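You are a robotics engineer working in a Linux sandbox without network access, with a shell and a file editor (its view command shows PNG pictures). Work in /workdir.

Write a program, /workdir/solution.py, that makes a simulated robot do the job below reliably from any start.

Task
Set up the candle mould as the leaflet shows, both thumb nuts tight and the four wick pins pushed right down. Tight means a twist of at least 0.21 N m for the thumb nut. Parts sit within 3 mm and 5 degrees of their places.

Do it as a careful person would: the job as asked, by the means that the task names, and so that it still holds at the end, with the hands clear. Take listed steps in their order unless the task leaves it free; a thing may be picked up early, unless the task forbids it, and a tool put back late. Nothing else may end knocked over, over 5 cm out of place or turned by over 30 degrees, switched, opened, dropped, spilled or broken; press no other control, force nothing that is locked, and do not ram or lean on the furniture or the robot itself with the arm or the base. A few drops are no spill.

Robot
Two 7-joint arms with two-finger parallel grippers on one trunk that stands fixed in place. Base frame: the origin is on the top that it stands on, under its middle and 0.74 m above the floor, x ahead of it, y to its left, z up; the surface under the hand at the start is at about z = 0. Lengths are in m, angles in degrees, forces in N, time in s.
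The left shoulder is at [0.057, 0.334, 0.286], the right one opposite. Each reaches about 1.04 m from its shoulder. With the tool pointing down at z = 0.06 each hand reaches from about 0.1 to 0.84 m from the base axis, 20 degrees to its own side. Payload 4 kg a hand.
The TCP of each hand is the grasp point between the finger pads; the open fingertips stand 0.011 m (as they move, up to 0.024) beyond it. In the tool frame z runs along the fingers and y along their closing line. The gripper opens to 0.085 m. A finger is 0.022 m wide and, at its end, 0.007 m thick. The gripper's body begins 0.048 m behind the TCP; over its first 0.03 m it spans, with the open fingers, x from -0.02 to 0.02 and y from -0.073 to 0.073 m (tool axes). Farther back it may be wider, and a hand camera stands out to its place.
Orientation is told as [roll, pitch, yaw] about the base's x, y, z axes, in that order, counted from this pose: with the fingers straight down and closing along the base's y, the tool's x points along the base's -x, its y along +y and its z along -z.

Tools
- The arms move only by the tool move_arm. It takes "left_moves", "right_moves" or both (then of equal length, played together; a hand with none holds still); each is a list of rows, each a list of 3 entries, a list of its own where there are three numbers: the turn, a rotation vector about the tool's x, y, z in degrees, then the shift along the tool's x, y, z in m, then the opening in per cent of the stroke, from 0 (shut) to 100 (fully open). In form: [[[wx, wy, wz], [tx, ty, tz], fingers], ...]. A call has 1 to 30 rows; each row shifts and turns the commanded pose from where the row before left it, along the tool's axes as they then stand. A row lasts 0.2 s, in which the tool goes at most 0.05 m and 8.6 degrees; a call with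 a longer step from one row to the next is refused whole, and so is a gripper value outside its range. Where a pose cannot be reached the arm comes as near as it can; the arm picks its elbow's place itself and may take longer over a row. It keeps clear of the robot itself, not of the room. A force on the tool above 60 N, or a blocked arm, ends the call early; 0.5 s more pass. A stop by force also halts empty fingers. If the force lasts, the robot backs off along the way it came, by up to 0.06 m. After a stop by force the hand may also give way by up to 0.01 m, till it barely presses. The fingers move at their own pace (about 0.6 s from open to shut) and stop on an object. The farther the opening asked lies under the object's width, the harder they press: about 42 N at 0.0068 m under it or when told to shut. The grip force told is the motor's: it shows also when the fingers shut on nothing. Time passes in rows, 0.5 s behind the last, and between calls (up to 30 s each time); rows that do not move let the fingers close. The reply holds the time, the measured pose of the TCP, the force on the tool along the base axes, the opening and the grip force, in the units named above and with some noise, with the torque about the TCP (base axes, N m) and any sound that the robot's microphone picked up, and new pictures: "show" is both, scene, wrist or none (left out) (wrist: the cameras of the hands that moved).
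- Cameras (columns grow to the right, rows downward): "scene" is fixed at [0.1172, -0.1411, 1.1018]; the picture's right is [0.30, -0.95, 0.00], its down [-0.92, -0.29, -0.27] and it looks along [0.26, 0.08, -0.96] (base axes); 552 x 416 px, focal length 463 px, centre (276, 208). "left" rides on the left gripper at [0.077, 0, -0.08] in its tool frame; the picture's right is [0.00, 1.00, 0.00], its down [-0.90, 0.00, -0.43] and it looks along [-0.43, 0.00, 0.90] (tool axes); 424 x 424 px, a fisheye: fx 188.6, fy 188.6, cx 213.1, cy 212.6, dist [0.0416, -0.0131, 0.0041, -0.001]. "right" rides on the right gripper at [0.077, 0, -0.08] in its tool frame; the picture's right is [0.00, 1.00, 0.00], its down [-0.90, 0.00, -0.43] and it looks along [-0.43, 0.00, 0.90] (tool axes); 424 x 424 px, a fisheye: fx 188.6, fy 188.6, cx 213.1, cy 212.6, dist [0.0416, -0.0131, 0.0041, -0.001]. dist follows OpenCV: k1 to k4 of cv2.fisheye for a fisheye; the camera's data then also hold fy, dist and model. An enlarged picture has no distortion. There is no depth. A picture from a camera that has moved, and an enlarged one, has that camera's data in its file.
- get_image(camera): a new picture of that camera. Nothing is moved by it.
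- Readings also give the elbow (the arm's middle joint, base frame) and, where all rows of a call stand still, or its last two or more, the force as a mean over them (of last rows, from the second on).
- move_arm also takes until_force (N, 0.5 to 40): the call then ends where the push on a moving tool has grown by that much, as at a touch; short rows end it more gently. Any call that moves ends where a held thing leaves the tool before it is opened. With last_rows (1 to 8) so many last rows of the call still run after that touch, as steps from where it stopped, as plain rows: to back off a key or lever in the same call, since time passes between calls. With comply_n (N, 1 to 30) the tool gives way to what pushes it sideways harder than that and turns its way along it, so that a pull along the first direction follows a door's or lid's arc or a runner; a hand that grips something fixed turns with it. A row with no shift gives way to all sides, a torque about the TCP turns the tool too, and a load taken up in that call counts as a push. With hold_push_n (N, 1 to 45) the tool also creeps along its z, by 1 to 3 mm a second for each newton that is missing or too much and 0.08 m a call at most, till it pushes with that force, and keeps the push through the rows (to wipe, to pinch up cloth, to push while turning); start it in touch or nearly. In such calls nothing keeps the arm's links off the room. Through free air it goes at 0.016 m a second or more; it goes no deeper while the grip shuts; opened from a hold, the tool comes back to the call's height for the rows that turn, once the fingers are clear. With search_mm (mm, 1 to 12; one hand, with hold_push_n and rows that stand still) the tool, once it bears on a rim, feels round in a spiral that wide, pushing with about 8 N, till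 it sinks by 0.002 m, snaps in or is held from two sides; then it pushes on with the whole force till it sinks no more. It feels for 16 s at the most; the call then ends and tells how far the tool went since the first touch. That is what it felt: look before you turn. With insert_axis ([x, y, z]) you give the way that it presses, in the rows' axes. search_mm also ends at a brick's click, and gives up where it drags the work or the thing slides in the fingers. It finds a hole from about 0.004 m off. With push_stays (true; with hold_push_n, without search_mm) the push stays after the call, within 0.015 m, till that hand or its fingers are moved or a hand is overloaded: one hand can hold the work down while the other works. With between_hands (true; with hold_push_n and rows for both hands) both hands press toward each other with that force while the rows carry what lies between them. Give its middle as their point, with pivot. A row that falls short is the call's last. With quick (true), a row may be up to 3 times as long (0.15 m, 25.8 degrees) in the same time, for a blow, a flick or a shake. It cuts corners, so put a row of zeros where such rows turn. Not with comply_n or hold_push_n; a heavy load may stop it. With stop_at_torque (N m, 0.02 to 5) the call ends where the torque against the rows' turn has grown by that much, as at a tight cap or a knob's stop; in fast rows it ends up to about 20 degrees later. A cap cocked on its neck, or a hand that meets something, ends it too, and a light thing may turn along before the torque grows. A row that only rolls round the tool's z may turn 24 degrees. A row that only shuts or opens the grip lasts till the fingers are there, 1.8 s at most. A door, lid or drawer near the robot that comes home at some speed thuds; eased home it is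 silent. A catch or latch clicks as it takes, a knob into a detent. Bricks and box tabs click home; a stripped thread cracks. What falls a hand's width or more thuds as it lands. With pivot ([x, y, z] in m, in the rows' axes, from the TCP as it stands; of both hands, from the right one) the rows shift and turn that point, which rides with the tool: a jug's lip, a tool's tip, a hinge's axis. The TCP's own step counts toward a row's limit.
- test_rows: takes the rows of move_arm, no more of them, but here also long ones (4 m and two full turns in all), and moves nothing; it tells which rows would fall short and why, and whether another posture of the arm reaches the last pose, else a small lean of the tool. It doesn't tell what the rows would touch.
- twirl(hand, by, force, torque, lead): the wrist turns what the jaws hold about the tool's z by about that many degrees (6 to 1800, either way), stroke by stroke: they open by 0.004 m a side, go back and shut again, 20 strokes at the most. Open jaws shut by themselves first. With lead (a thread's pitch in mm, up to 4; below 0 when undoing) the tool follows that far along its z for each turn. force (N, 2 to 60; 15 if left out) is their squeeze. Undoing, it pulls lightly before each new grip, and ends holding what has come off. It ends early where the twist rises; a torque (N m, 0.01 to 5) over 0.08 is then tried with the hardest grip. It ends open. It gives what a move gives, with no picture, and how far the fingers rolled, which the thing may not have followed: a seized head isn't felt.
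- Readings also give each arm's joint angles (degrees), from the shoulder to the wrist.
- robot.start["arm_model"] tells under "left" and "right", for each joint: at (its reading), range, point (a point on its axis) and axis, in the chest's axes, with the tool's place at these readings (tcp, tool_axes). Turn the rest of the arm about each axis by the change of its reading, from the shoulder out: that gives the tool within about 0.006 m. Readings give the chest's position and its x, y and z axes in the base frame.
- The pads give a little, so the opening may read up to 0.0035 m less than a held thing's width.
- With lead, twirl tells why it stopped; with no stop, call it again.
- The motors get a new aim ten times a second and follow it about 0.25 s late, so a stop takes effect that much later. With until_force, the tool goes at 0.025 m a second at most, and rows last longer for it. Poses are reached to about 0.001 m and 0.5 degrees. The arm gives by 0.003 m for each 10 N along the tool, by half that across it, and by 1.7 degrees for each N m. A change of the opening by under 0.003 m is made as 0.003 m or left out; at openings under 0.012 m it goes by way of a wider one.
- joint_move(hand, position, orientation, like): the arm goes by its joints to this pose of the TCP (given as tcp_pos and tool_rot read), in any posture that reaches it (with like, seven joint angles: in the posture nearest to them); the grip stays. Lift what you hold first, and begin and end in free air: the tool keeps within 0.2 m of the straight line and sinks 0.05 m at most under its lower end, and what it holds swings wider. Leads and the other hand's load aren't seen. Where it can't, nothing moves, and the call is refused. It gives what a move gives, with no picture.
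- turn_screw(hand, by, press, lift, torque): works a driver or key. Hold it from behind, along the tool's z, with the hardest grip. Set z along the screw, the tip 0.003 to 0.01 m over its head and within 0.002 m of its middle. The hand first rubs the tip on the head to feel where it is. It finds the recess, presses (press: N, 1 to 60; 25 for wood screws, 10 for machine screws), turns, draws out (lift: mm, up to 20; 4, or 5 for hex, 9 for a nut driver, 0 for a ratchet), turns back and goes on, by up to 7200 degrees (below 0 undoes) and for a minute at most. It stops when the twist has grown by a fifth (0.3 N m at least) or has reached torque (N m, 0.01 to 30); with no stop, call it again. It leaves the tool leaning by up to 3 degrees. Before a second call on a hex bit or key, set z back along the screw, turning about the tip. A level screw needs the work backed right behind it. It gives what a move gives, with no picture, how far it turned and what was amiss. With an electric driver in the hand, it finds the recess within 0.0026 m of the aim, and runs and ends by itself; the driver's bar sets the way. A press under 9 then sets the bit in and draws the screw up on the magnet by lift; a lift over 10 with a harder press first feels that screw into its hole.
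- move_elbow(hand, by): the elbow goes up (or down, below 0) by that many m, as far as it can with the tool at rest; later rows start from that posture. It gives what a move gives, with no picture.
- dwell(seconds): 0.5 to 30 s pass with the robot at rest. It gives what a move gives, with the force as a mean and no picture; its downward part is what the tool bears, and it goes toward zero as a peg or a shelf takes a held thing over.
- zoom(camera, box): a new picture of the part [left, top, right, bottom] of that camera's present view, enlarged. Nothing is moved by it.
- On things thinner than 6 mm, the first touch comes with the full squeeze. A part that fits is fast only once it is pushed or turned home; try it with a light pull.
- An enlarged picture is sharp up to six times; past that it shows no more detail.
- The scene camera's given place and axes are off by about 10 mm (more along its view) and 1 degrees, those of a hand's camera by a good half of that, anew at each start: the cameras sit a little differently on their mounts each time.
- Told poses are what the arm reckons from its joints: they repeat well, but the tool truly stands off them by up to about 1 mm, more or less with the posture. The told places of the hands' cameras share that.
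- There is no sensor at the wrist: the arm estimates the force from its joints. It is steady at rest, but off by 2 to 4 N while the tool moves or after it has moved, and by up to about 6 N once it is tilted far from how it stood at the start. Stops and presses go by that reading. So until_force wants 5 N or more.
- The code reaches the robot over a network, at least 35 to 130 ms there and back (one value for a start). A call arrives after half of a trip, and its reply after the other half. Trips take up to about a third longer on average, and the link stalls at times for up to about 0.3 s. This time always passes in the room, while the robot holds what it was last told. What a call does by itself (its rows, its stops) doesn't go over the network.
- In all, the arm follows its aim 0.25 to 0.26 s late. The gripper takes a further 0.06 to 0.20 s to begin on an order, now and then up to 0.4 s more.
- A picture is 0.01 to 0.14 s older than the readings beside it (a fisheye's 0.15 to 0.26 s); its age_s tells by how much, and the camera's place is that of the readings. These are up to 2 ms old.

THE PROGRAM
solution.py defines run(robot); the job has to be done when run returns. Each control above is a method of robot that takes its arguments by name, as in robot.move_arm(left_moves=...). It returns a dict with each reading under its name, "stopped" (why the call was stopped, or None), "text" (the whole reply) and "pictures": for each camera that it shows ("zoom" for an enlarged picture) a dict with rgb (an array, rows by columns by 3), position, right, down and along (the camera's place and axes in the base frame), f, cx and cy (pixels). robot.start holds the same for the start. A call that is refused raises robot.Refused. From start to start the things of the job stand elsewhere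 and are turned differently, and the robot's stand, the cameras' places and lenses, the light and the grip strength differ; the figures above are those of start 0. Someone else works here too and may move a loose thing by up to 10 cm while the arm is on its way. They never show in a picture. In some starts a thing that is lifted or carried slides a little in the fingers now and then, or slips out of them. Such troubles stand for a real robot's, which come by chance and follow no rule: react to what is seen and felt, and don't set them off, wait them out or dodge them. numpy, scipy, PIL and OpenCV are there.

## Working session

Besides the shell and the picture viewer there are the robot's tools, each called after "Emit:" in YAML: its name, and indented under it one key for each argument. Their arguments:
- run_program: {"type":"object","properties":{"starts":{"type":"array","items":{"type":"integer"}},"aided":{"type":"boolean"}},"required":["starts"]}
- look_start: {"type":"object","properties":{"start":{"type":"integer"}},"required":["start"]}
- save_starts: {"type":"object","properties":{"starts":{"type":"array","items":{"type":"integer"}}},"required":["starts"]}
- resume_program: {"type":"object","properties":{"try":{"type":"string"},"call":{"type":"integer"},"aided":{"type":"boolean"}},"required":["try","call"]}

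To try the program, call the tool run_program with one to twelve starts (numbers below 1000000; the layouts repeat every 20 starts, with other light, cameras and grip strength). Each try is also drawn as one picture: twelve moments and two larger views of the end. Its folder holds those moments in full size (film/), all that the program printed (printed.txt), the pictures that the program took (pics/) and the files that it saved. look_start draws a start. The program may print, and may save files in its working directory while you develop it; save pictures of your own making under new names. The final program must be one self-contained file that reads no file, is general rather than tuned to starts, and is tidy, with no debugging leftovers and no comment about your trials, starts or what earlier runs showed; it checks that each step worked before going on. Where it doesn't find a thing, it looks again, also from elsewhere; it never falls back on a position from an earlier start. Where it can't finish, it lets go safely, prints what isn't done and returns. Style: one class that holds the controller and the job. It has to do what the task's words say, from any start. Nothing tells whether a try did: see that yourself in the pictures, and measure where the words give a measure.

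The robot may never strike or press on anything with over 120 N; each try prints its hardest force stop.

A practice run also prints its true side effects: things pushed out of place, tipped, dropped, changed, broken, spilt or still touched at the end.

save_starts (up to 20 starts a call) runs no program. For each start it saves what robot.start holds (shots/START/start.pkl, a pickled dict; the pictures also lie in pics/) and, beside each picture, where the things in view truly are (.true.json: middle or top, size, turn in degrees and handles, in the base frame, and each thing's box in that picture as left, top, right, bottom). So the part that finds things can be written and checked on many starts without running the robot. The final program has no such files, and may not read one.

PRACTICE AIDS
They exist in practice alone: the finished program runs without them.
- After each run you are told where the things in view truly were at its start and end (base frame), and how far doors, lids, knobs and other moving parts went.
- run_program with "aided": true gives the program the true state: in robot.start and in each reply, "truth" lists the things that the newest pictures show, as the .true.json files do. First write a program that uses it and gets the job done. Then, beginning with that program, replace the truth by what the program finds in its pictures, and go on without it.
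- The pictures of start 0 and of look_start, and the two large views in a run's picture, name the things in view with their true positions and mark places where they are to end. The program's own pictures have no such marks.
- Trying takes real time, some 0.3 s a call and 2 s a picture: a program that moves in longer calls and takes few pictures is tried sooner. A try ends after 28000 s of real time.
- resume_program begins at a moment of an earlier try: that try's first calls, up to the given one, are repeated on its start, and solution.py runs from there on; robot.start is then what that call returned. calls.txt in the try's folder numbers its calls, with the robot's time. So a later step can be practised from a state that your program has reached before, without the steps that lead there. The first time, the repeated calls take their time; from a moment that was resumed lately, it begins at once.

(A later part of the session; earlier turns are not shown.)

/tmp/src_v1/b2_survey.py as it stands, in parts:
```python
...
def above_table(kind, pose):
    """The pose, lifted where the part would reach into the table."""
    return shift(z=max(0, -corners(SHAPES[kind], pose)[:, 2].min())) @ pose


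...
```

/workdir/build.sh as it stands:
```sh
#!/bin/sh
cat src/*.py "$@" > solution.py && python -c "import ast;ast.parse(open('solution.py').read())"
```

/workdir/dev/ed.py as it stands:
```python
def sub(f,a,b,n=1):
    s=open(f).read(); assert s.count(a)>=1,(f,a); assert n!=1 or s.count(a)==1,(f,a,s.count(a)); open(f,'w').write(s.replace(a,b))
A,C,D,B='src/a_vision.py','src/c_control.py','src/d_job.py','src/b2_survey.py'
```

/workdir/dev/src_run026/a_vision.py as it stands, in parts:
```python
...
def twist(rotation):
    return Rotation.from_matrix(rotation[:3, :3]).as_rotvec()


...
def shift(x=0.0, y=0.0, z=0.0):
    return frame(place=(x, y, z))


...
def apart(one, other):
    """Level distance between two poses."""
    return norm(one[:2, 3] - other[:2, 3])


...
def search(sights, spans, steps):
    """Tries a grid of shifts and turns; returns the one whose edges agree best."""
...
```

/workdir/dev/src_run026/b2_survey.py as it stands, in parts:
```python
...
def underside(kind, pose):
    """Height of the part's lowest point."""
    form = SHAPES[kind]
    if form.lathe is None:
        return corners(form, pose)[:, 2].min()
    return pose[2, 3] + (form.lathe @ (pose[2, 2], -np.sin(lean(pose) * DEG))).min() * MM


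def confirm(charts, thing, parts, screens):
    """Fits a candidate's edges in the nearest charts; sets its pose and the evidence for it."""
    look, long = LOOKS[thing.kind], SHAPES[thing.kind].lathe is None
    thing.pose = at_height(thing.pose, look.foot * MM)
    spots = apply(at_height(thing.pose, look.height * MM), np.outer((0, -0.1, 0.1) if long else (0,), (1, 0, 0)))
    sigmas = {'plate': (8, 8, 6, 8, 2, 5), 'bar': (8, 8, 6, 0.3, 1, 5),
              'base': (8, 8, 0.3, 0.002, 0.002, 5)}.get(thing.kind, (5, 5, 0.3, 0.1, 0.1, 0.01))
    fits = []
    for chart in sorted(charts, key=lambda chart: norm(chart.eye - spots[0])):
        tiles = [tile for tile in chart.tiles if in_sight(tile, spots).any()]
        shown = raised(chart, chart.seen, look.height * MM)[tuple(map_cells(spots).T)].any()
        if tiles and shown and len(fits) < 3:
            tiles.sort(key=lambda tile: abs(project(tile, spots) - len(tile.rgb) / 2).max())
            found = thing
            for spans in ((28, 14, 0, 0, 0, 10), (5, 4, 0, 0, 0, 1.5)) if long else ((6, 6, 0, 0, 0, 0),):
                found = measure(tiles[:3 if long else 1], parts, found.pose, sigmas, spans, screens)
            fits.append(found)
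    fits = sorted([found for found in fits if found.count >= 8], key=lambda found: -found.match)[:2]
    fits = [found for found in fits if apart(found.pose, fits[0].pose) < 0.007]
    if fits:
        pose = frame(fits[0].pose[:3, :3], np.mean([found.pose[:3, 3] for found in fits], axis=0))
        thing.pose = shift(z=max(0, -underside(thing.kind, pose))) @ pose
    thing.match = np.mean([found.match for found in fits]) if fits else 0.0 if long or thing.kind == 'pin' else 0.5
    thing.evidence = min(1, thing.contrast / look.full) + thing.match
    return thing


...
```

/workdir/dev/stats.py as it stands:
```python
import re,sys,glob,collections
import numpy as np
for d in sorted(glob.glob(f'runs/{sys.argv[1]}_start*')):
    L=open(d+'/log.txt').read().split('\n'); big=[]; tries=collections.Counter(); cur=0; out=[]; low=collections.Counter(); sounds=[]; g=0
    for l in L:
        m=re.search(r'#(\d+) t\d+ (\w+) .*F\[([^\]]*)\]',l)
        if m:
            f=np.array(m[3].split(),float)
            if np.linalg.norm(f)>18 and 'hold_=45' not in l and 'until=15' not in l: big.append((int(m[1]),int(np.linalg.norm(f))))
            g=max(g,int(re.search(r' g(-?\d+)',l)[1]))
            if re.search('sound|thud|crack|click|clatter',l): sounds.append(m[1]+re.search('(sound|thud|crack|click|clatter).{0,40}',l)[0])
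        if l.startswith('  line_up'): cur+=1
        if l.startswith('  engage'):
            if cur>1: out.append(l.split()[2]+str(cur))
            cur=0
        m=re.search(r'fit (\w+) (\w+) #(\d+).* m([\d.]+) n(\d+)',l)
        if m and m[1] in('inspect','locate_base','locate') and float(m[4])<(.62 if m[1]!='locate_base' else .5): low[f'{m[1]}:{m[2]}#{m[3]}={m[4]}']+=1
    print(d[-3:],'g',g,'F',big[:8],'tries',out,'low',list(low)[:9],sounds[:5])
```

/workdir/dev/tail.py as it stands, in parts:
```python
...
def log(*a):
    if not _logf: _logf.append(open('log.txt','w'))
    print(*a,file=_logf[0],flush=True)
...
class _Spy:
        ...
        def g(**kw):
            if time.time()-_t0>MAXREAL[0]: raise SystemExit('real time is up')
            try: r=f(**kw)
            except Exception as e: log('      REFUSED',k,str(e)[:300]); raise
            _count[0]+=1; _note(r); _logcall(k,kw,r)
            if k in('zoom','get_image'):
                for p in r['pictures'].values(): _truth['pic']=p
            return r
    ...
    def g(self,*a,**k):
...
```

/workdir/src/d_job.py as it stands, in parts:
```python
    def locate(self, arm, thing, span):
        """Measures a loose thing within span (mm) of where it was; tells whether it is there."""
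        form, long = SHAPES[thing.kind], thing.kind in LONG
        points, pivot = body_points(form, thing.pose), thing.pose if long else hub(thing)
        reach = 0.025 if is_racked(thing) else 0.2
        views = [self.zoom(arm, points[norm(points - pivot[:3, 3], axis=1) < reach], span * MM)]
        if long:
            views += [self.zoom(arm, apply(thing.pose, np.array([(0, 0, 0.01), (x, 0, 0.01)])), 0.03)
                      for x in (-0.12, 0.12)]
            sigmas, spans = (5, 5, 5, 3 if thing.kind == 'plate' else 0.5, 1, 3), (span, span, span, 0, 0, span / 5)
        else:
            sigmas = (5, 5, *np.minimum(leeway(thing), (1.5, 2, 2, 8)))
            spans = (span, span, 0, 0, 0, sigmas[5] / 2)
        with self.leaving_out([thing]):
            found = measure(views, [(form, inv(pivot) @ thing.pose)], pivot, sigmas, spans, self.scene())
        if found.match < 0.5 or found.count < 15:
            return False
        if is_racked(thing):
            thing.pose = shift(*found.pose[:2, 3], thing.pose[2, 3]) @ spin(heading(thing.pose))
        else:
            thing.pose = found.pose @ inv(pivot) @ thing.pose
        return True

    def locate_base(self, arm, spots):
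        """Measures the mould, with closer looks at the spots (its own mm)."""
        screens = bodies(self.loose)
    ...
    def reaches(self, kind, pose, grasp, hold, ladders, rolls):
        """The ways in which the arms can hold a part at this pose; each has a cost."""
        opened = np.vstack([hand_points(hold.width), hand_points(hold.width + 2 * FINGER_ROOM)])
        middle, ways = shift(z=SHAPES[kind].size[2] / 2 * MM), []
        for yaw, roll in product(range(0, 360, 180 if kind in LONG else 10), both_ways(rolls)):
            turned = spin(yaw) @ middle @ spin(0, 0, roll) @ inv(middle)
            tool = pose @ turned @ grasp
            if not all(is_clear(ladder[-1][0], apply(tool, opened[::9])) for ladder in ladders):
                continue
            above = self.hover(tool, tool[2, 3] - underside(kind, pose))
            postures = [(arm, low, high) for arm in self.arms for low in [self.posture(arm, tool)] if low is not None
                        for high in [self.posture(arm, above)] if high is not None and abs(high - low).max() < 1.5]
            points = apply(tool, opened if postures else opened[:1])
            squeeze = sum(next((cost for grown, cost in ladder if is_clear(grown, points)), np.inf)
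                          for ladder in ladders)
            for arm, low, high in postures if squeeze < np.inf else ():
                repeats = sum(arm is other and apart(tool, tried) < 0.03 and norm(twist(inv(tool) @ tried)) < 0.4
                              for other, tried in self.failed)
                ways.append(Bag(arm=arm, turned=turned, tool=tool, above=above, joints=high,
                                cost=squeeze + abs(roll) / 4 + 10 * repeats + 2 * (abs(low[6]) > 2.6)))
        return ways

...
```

View /workdir/v/a.png

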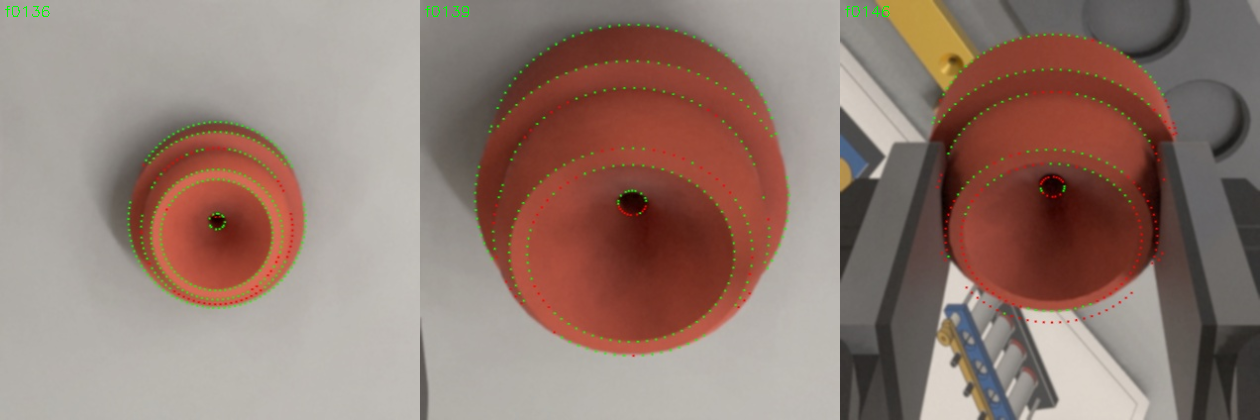

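```bash
cd /workdir; sed -n '236,250p' src/b2_survey.py; grep -n "def underside" -A4 src/*.py; cat > dev/t48.py <<'E'
import re,glob,numpy as np,collections
R=collections.defaultdict(list)
for d in sorted(glob.glob('runs/02[467]_*')):
    L=[l for l in open(d+'/log.txt')]; kind=None; prev=None
    for l in L:
        m=re.match(r'  choose \S+ (\w+) cost \S+ pick \S+ put \S+ w(\d+) tilt (\S+) (\w+) at \[([^\]]*)\] lean (\d+)',l)
        if m: kind=(m[4],m[2],m[3].lstrip('-')) if int(m[6])<3 and abs(float(m[5].split()[2]))<3 else None; prev=None
        m=re.search(r'move_ [lr] (until=9)? \[([^\]]*)\] \[[^\]]*\] F\[([^\]]*)\].* w(\S+) g(-?\d+)',l)
        if m and kind:
            z=float(m[2].split()[2]); f=float(m[3].split()[2])
            if prev and not m[1] and prev[0] and float(m[4])<prev[3]-5: R[kind].append((prev[1],z-prev[1],f-prev[2],d[-3:])); kind=None
            prev=(m[1],z,f,float(m[4]))
for k,v in sorted(R.items()):
    a=np.array([x[:3] for x in v]); print(k,len(v),'z',np.percentile(a[:,0],(0,10,50,90,100)).round(1),'dF>3:',[(x[3],x[0],round(x[2],1)) for x in v if x[2]>3])
E
python dev/t48.py
```

```text
    return thing.kind == 'pin' and not thing.askew and lean(thing.pose) < 20


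def leeway(thing):
    """By how much a turned part's height (mm), its two tilts and its turn may differ from what is known."""
    tilt = 8 if thing.askew else 2 if is_racked(thing) else 0.1
    return 5 if thing.askew else 0.3, tilt, tilt, 0.01 + 8 * np.sin(lean(thing.pose) * DEG)


def has_colour(view, thing):
    """Tells whether the view shows the part's colour where the part should be."""
    look, centre = LOOKS[thing.kind], hub(thing)[:3, 3]
    rgb = sample(view.rgb, project(view, centre + BALL * 0.6 * look.face[1] * MM)) / (np.median(view.rgb, (0, 1)) + 1)
    return np.median(tints(rgb)[look.colour]) > LEAST_TINTS.get(thing.kind, -np.inf)

src/b2_survey.py:162:def underside(kind, pose):
src/b2_survey.py-163-    """Height of the part's lowest point."""
src/b2_survey.py-164-    form = SHAPES[kind]
src/b2_survey.py-165-    if form.lathe is None:
src/b2_survey.py-166-        return corners(form, pose)[:, 2].min()
('bar', '20', '0') 9 z [24.3 24.5 24.9 25.1 25.4] dF>3: []
('bar', '20', '10') 1 z [25.1 25.1 25.1 25.1 25.1] dF>3: [('253', 25.1, 4.5)]
('bar', '20', '20') 1 z [26.8 26.8 26.8 26.8 26.8] dF>3: []
('nut', '30', '0') 57 z [27.  27.7 28.2 28.8 29.5] dF>3: []
('nut', '30', '15') 9 z [27.2 27.2 27.4 27.6 27.7] dF>3: []
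('nut', '30', '30') 1 z [27.6 27.6 27.6 27.6 27.6] dF>3: []
('plate', '54', '0') 5 z [21.7 21.9 22.6 22.9 23. ] dF>3: []
('plate', '54', '10') 2 z [24.1 24.1 24.1 24.1 24.1] dF>3: []
('plate', '54', '20') 1 z [24.7 24.7 24.7 24.7 24.7] dF>3: []
('plug', '33', '0') 110 z [36.3 37.3 37.8 38.3 39.2] dF>3: [('253', 36.3, 5.8)]
('plug', '40', '15') 18 z [26.2 26.4 27.2 27.9 28.3] dF>3: []
('plug', '40', '30') 4 z [27.3 27.4 27.8 28.2 28.4] dF>3: []
('spacer', '20', '0') 29 z [26.9 27.6 28.4 28.8 29.2] dF>3: []
('spacer', '20', '15') 15 z [29.5 29.8 30.2 30.8 30.8] dF>3: []
('spacer', '20', '30') 8 z [29.  29.1 29.8 30.1 30.2] dF>3: []
('tube', '40', '0') 97 z [82.3 83.4 83.9 84.7 85.3] dF>3: []
('tube', '40', '15') 11 z [84.8 85.4 86.5 87.  87.1] dF>3: []
('tube', '40', '30') 4 z [86.1 86.1 86.5 86.9 87. ] dF>3: []
```

```bash
cd /workdir; python - <<'E'
exec(open('dev/ed.py').read())
sub(B,'''def confirm(charts, thing, parts, screens):
''','''def above_table(kind, pose):
    """The part's pose, lifted if it reaches into the table."""
    return shift(z=max(0, -underside(kind, pose))) @ pose


def confirm(charts, thing, parts, screens):
''')
sub(B,'''        thing.pose = shift(z=max(0, -underside(thing.kind, pose))) @ pose
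''','''        thing.pose = above_table(thing.kind, pose)
''')
sub(D,'''        else:
            thing.pose = found.pose @ inv(pivot) @ thing.pose
        return True
''','''        else:
            pose = found.pose @ inv(pivot) @ thing.pose
            thing.pose = pose if thing.kind == 'pin' else above_table(thing.kind, pose)
        return True
''')
E
grep -n "underside(" src/*.py | cut -c1-170; f=runs/027_start246/log.txt; n=$(grep -n "refuses" $f | head -1 | cut -d: -f1); sed -n "$((n-20)),$((n+75))p" $f | grep -v "dwell\|^!! [tf]" | sed 's/ F\[.*//' | cut -c1-130 | uniq | grep -v "joint r" | uniq -c | head -30
```

```text
src/b2_survey.py:162:def underside(kind, pose):
src/b2_survey.py:172:    return shift(z=max(0, -underside(kind, pose))) @ pose
src/b2_survey.py:233:    return [shift(z=-underside(kind, pose)) @ pose for pose in poses]
src/b2_survey.py:281:    fits = [found for found in fits if found.match > 0.6 and found.count > 25 and underside(kind, found.pose) > -0.004]
src/b2_survey.py:304:    return agree > 1 and underside(thing.kind, thing.pose) > -0.006
src/c_control.py:392:        hang = here[2, 3] - underside(arm.held.kind, here @ arm.held.in_hand) if arm.held else 0
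src/d_job.py:272:            above = self.hover(tool, tool[2, 3] - underside(kind, pose))
src/d_job.py:484:        self.travel(arm, self.hover(tool, tool[2, 3] - underside(thing.kind, spot)))
src/d_job.py:494:        thing.askew = thing.askew and underside(thing.kind, spot) > 0.002
      1   inspect 0s plug [ 0.1 -0.3 -0.9][-0.1  0.  -0. ]
      1   install 3s =========== plug -90 done at call 107, t 127, real 164 cpu 23
      1   choose 1s right cost 4.7 pick 2.5 put 0.0 w33 tilt 0 plug at [116.4 231.    0. ] lean 0
      1       #108 t130 move_ r  [  47.8 -594.7  419.9] [  0.   -0.1 176.8]
      1       #109 t133 joint l  [380.5 465.7 329.6] [ -0.3   0.  150. ]
      1       #110 t137 joint l  [ 61.  594.7 420.1] [   0.1    0.2 -179.7]
      7       REFUSED joint_move it found no way there; nothing moved
      1 !! install: RuntimeError the right arm refuses the way
      1   choose 1s right cost 7.4 pick 7.0 put 0.0 w33 tilt 0 plug at [116.4 231.    0. ] lean 0
      1       #119 t161 move_ r  [128.1 189.8 273.9] [  0.7  -0.5 130.4]
      8       REFUSED joint_move it found no way there; nothing moved
      1 !! install: RuntimeError the right arm refuses the way
      1   choose 1s right cost 12.8 pick 12.5 put 0.0 w33 tilt 0 plug at [116.4 231.    0. ] lean 0
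      1       #127 t175 move_ r  [115.3 216.7 253.2] [  0.1  -0.1 100.8]
      8       REFUSED joint_move it found no way there; nothing moved
      1 !! install: RuntimeError the right arm refuses the way
      1   choose 5s right cost 9.5 pick 0.0 put 0.0 w40 tilt 15 plug at [274. 340.   0.] lean 0 SPOT [143.2 122.9] lean 0
      1       #135 t193 move_ r  [116.  216.4 253.7] [  0.2  -0.2 129.8]
      1     fit locate plug #139 [ 1.   0.5 -0.1][ 0. -0.  0.] m0.86 n307
      1       #140 t205 move_ r  [274.7 340.1 224.8] [  0.1  14.7 -89.7]
      1       #141 t212 move_ r until=9 [275.2 340.9  64.3] [ -0.1  14.9 -90. ]
      1     fit locate plug #142 [-0.2 -0.2 -0.1][ 0. -0.  0.] m0.84 n269
      1       #143 t215 move_ r until=9 [274.9 340.4  28.1] [ -0.1  15.  -90. ]
      1       #144 t216 move_ r  [274.9 340.3  28.1] [ -0.1  15.  -90. ]
      1       #145 t217 move_ r  [274.6 339.9  48. ] [ -0.1  14.9 -90. ]
      1       #146 t219 move_ r  [274.5 338.7 228.6] [  0.   15.2 -90. ]
      1     fit look_in_hand plug #149 [ 0.1  0.  -0.1][-0.1  0.1 -0. ] m0.85 n255
      1       #150 t233 move_ r until=9 [142.1 124.4  35.8] [  0.1  15.1 -49.8]
      1       #151 t234 move_ r until=6 [143.2 123.5  28.1] [  0.1  15.1 -49.8]
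      1       #152 t236 move_ r  [143.2 123.5  28. ] [  0.1  15.1 -49.8]
```

```bash
cd /workdir; f=runs/027_start277/log.txt; n=$(grep -n "choose.* bar at" $f | head -1 | cut -d: -f1); grep -n "choose.*bar\|SEEK bar\|install: .*bar\|=== bar" $f | cut -c1-170; a=$(grep -n "the bar has slipped" $f | head -1 | cut -d: -f1); sed -n "$((a-16)),$((a+75))p" $f | grep -v "dwell\|^!! [tf]\|joint " | sed 's/ T\[[^]]*\]//' | cut -c1-170
```

```text
707:  choose 0s left cost 3.3 pick 0.0 put 2.0 w20 tilt 0 bar at [454.6 380.3   0. ] lean 0
738:!! install: RuntimeError the bar has slipped out
739:  SEEK bar [223.5 570.2  12. ]
745:  choose 2s left cost 42.8 pick 28.5 put 0.0 w20 tilt -20 bar at [231.7 565.3   5.5] lean 0 SPOT [254.1 339.9] lean 0
756:!! install: RuntimeError the hand cannot get at the bar
759:  choose 1s left DRAG bar cost -5.527279093207753 [350.6 528.7  34.4][ 117.3 -136.4    0.3] by [113.7 -38.4   0. ]
769:!! install: RuntimeError the bar is not where it was
772:  SEEK bar [345.7 530.2   4.7]
778:  choose 2s left cost 15.8 pick 6.0 put 0.0 w20 tilt -10 bar at [338.5 543.1   4.9] lean 0 SPOT [294.1 259.9] lean 0
789:!! install: RuntimeError the hand cannot get at the bar
792:  choose 2s left cost 34.5 pick 17.0 put 12.0 w20 tilt 20 bar at [338.2 546.9  -0.4] lean 0
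827:  install 5s =========== bar 0 done at call 966, t 1522, real 1910 cpu 141
  FORCED base lost
!! aim: RuntimeError the mould is not where it was
!! install: RuntimeError the mould is not where it was
  SEEK base [272.8  10.8  -0.1]
      #826 t1326 move_ r  [ 154.8 -150.   420.2] [  0.    0.2 -45.2] F[ 0.4  0.9 -0.6] w85.3 g0 
      #836 t1332 move_ r  [ 394.5 -220.   419.8] [ -0.1  -0.1 -45.1] F[ 0.1  1.  -0.2] w85.3 g0 
  find_base 3s True [273.   10.8   0. ][-0.   0.  96.1]
  seek 5s base [272.8  10.8  -0.1] missing False
!! aim: RuntimeError the bar has slipped out
!! install: RuntimeError the bar has slipped out
  SEEK bar [223.5 570.2  12. ]
      #849 t1352 move_ l  [313.8 400.4 419.5] [-0.2 -0.2 45.1] F[ 0.6  2.8 -0.1] w85.3 g0 
      #859 t1371 move_ l  [ 74.1 420.2 419.8] [-0.2  0.  44.8] F[0.8 0.6 0.1] w85.3 g0 
  seek 2s bar [223.5 570.2  12. ] missing 0
  choose 2s left cost 42.8 pick 28.5 put 0.0 w20 tilt -20 bar at [231.7 565.3   5.5] lean 0 SPOT [254.1 339.9] lean 0
      #867 t1376 move_ l  [ 74.1 420.2 419.8] [-0.2  0.  44.8] F[0.7 0.6 0.2] w32.3 g0 
    fit locate bar #871 [ 0.8 -3.1 -5.5][ 0.   0.5 -0.2] m0.93 n455
      #874 t1388 move_ l  [237.6 561.1 225.1] [-14.7 -19.4 166.5] F[-1.3 -1.   0.4] w32.3 g0 
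      #875 t1396 move_ l until=9 [238.2 559.2  54.6] [-14.7 -19.4 166.4] F[-0.8  0.7  2.6] w32.3 g0 
    fit locate bar #876 [-0.3 -0.1 -0.1][0.  0.1 0. ] m0.88 n501
      #879 t1399 move_ l until=9 [238.4 560.7  30. ] [-14.7 -19.4 166.4] F[-0.7  1.1  2.3] w32.3 g0 stopped in row 8 (left hand): TOUCH
!! install: RuntimeError the hand cannot get at the bar
      #880 t1400 move_ l  [238.6 560.8  49.9] [-14.7 -19.4 166.4] F[-0.6  1.  -0.9] w32.3 g0 
      #881 t1401 move_ l  [238.5 560.4 224.9] [-14.7 -19.2 166.4] F[-0.6  0.9 -1.3] w32.3 g0 
  choose 1s left DRAG bar cost -5.527279093207753 [350.6 528.7  34.4][ 117.3 -136.4    0.3] by [113.7 -38.4   0. ]
      #882 t1404 move_ l  [238.4 560.7 224.4] [-14.7 -19.4 166.4] F[-0.4  0.8 -1.2] w0.0 g24 
    fit locate bar #886 [ 0.2  0.1 -0.2][ 0.4 -0.2  0.1] m0.76 n728
      #889 t1421 move_ l until=9 [350.9 527.9  53.4] [ 0.   0.1 81. ] F[1.3 1.3 0.7] w0.0 g23 
      #890 t1424 move_ l until=6 [351.3 528.8  34. ] [ 0.   0.2 81.5] F[-0.2  0.8  0.7] w0.0 g19 stopped in row 13 (left hand): TOUCH
      #891 t1425 move_ l hold_=10 [351.4 528.8  33.9] [ 0.   0.1 81.5] F[-1.5 -0.2  8.4] w0.0 g19 
      #892 t1429 move_ l hold_=10 [465.7 492.7  33.8] [-0.3  0.  81.7] F[-3.5  3.1  9.6] w0.0 g24 
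!! install: RuntimeError the bar is not where it was
      #893 t1430 move_ l  [464.9 491.4  49.4] [-0.3  0.2 81.6] F[-0.2  0.5 -2.2] w0.0 g23 
      #894 t1432 move_ l  [466.6 493.  225.4] [-0.3  0.2 81.6] F[ 0.2  1.4 -0.3] w0.0 g24 
  SEEK bar [345.7 530.2   4.7]
      #897 t1437 move_ l  [314.  400.2 420. ] [-0.1  0.2 45.2] F[ 2.  -0.1  0.8] w85.3 g0 
      #907 t1442 move_ l  [414.2 259.9 419.8] [-0.1  0.2 45.2] F[-0.5  2.   0.4] w85.3 g0 
  seek 2s bar [345.7 530.2   4.7] missing 0
  choose 2s left cost 15.8 pick 6.0 put 0.0 w20 tilt -10 bar at [338.5 543.1   4.9] lean 0 SPOT [294.1 259.9] lean 0
      #915 t1447 move_ l  [414.1 259.9 419.8] [-0.1  0.2 45.2] F[-0.6  2.1  0.3] w32.3 g0 
    fit locate bar #919 [ 1.5 -3.3 -5.2][ 0.  -0.4  0.2] m0.91 n494
      #922 t1457 move_ l  [340.1 540.4 224.8] [-14.1  -9.5 158.8] F[ 0.1  0.4 -0.1] w32.3 g0 
      #923 t1464 move_ l until=9 [339.6 539.8  53.7] [-14.2 -10.  158.8] F[-0.1  2.2  0.4] w32.3 g0 
    fit locate bar #924 [ 0.3 -0.1 -0.1][ 0.1 -0.  -0. ] m0.83 n406
      #927 t1467 move_ l until=9 [340.1 540.2  29.1] [-14.   -9.5 158.8] F[-0.7  1.1  2.7] w32.3 g0 stopped in row 7 (left hand): TOUCH
!! install: RuntimeError the hand cannot get at the bar
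      #928 t1468 move_ l  [339.9 540.7  49.3] [-14.   -9.5 158.9] F[ 0.   1.7 -1.5] w32.3 g0 
      #929 t1470 move_ l  [340.3 539.9 224.5] [-14.   -9.5 158.8] F[-0.3  1.1 -0.1] w32.3 g0 
  choose 2s left cost 34.5 pick 17.0 put 12.0 w20 tilt 20 bar at [338.2 546.9  -0.4] lean 0
      #930 t1473 move_ l  [340.3 539.8 224.1] [-14.   -9.5 158.8] F[-0.4  1.   0. ] w32.3 g0 
    fit locate bar #933 [-0.1 -0.1 -0. ][-0.  0. -0.] m0.93 n834
      #936 t1485 move_ l  [346.1 544.5 225.1] [ -0.4  20.2 -24. ] F[-0.7  0.9 -0.4] w32.3 g0 
      #937 t1493 move_ l until=9 [346.8 543.5  50.2] [ -0.2  19.7 -23.4] F[-0.4  0.6  1.9] w32.3 g0 
    fit locate bar #938 [ 0.3 -0.1 -0.3][-0.   0.   0.1] m0.93 n512
      #941 t1496 move_ l until=9 [346.4 543.7  26.8] [  0.   20.1 -23.8] F[-0.6  0.3  1.5] w32.3 g0 
      #942 t1497 move_ l  [346.4 543.7  26.9] [  0.   20.1 -23.8] F[-0.1  0.3  1.6] w20.1 g29 
      #943 t1498 move_ l  [346.1 542.8  46.9] [  0.   20.1 -23.9] F[-0.3  0.9 -6.1] w20.1 g29 
      #944 t1500 move_ l  [346.7 543.9 228.9] [  0.   20.  -23.8] F[ 0.4  1.1 -6.3] w20.1 g29 
    fit look_in_hand bar #948 [-0.6 -0.  -0.6][ 0.  -0.2 -0.1] m0.81 n87
    fit locate_base base #949 [ 0.3 -0.2 -0.3][-0.  0.  0.] m0.88 n827
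    fit locate_base base #949 [ 0.3 -0.2 -0.3][-0.  0.  0.] m0.88 n827
      #952 t1508 move_ l  [273.9   4.2 224. ] [ -0.1  20.2 -84.2] F[ 0.5  0.2 -5. ] w20.1 g29 
      #953 t1510 move_ l until=9 [274.    2.3 200.7] [ -0.1  20.2 -84.2] F[ 0.5  1.4 -3.2] w20.1 g28 
    fit look_in_hand bar #954 [-0.2  0.1  0.1][-0.   0.2  0. ] m0.80 n89
      #955 t1512 move_ l until=9 [274.    3.2 196.4] [  0.1  20.  -83.7] F[ 0.   1.4 -4.8] w20.1 g29 
```

```bash
cd /workdir; python - <<'E'
exec(open('dev/ed.py').read())
sub(D,'''                repeats = sum(arm is other and apart(tool, tried) < 0.03 and norm(twist(inv(tool) @ tried)) < 0.4
                              for other, tried in self.failed)
                ways.append(Bag(arm=arm, turned=turned, tool=tool, above=above, joints=high,
                                cost=squeeze + abs(roll) / 4 + 10 * repeats + 2 * (abs(low[6]) > 2.6)))
''','''                failures = sum(10 if norm(twist(inv(tool) @ tried)) < 0.4 else 3 for other, tried in self.failed
                               if arm is other and norm((tool - tried)[:3, 3]) < 0.03)
                ways.append(Bag(arm=arm, turned=turned, tool=tool, above=above, joints=high,
                                cost=squeeze + abs(roll) / 4 + failures + 2 * (abs(low[6]) > 2.6)))
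''')
s=open('dev/stats.py').read()
s=s.replace("""        if m and m[1] in('inspect','locate_base','locate') and float(m[4])<(.62 if m[1]!='locate_base' else .5): low[f'{m[1]}:{m[2]}#{m[3]}={m[4]}']+=1
""","""        if m and m[1] in('inspect','locate_base','locate'): k=f'{m[1]}:{m[2]}#{m[3]}'; low[k]=max(low[k],float(m[4]))
    low=[f'{k}={v}' for k,v in low.items() if v<(.5 if 'locate_base' in k else .62)]
    ev=collections.Counter(l.split('RuntimeError ')[-1] for l in L if l.startswith(('!! install','!! look_ahead','!! withdraw','Traceback')))
    sounds=dict(ev)
""").replace("sounds[:5]","sounds")
open('dev/stats.py','w').write(s)
E
python dev/stats.py 027 | cut -c1-220; sh build.sh dev/tail.py; timeout 250 python dev/mock.py 019_start139 7 0.2 2>&1 | tail -12 | cut -c1-200; rm -rf dev/src_run026; cp -r src dev/src_run028
```

```text
246 g 31 F [(887, 18), (935, 23)] tries [] low ['locate_base:base#393=0.49', 'locate_base:base#880=0.47'] {'the right arm refuses the way': 3}
247 g 22 F [] tries ['nut2'] low ['locate:pin#780=0.57'] {'the mould is not where it was': 7}
252 g 30 F [] tries ['nut2'] low [] {'the plug has slipped out': 1, 'the plug is not on its seat': 1, 'the tube has slipped out': 1, 'the nut has slipped out': 2}
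253 g 42 F [(1009, 20)] tries ['pin2'] low ['locate:plug#69=0.07', 'locate:plug#70=0.1'] {'the plug is not where it was': 1, 'the mould is not where it was': 7}
255 g 44 F [(659, 21), (959, 20)] tries ['nut2'] low ['locate_base:base#441=0.49', 'locate_base:base#514=0.49'] {'the plug has slipped out': 2, 'the plug is not on its seat': 1}
257 g 23 F [] tries [] low [] {'the tube has slipped out': 2, 'the nut has slipped out': 1}
259 g 23 F [] tries [] low ['locate:spacer#530=0.1', 'locate:spacer#531=0.07'] {'the mould is not where it was': 7, 'the spacer is not where it was': 1}
275 g 23 F [(779, 18)] tries ['nut3'] low ['locate:plug#175=0.05', 'locate:plug#176=0.12'] {'the plug is not where it was': 1}
277 g 30 F [] tries [] low ['locate:tube#515=0.6'] {'the mould is not where it was': 7, 'the plug has slipped out': 2, 'the tube has slipped out': 1, 'the spacer has slipped out': 1, 'the bar has slipped out': 1, 'the ha
 l5   l0   l0   l5  SLIP spacer [ 171.7 -121.2] 0.0007456191539880996

!! () the spacer has slipped out
 l1   l1   l1   l2   r2   r0   r3/-15   r1   r1   r1   r2   l19/-60pin[ 576. -246.]  [16s] r1  
!! ('pin', 90) no pin is to be seen
  re-add pin
 r0  
built 18 {'locate': 41, 'look_in_hand': 91, '<genexpr>': 56, 'inspect': 26, 'identify': 3}
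```

```bash
cd /workdir && ls && wc -l solution.py src/*.py && tail -30 solution.py
```

```text
build.sh
dev
pics
runs
shots
solution.py
src
start0
t_truth.py
v
  2236 solution.py
   427 src/a_vision.py
    37 src/b1_map.py
   394 src/b2_survey.py
   451 src/c_control.py
   770 src/d_job.py
  4315 total
    def g(*a,**k):
        _quiet[0]+=1
        try: return f(*a,**k)
        finally: _quiet[0]-=1
    return g
confirm=_hush(confirm); find_furniture=_hush(find_furniture)
_sv=MouldSetter.survey
def _survey(s,*a):
    r=_sv(s,*a); _state(s); return r
MouldSetter.survey=_survey
_sk=MouldSetter.seek; MAXSEEK=[14]
def _seek(s,*a):
    _truth['sk']=_truth.get('sk',0)+1; _state(s); log('  SEEK',a[0],a[1][:3,3]*1000)
    if _truth['sk']>MAXSEEK[0]: raise SystemExit('too many seeks')
    return _sk(s,*a)
MouldSetter.seek=_seek
def restore(robot,f):
    s=MouldSetter.__new__(MouldSetter); d=pickle.load(open(f,'rb')); st=pickle.load(open(os.path.dirname(f)+'/start.pkl','rb'))
    class R: start=st
    s.__init__(R); s.robot=_Spy(robot); d.pop('now'); s.now.update(robot.start)
    for a,x in zip(s.arms,d.pop('arms')): a.mount,a.parked,a.opening,a.held=x
    s.__dict__.update(d); s.clutter=s.clutter.astype(np.float32); _count[0]=int(f[-8:-4]); pickle.dump(st,open('start.pkl','wb')); return s
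def job(s): s.work()
def run(robot):
    pickle.dump({k:v for k,v in robot.start.items()},open('start.pkl','wb'))
    s=MouldSetter(_Spy(robot))
    try: job(s)
    except BaseException: log(traceback.format_exc()); print(traceback.format_exc()[-400:])
    import resource
    print('built',len(s.built),'MB',resource.getrusage(resource.RUSAGE_SELF).ru_maxrss//1024); _state(s)
```

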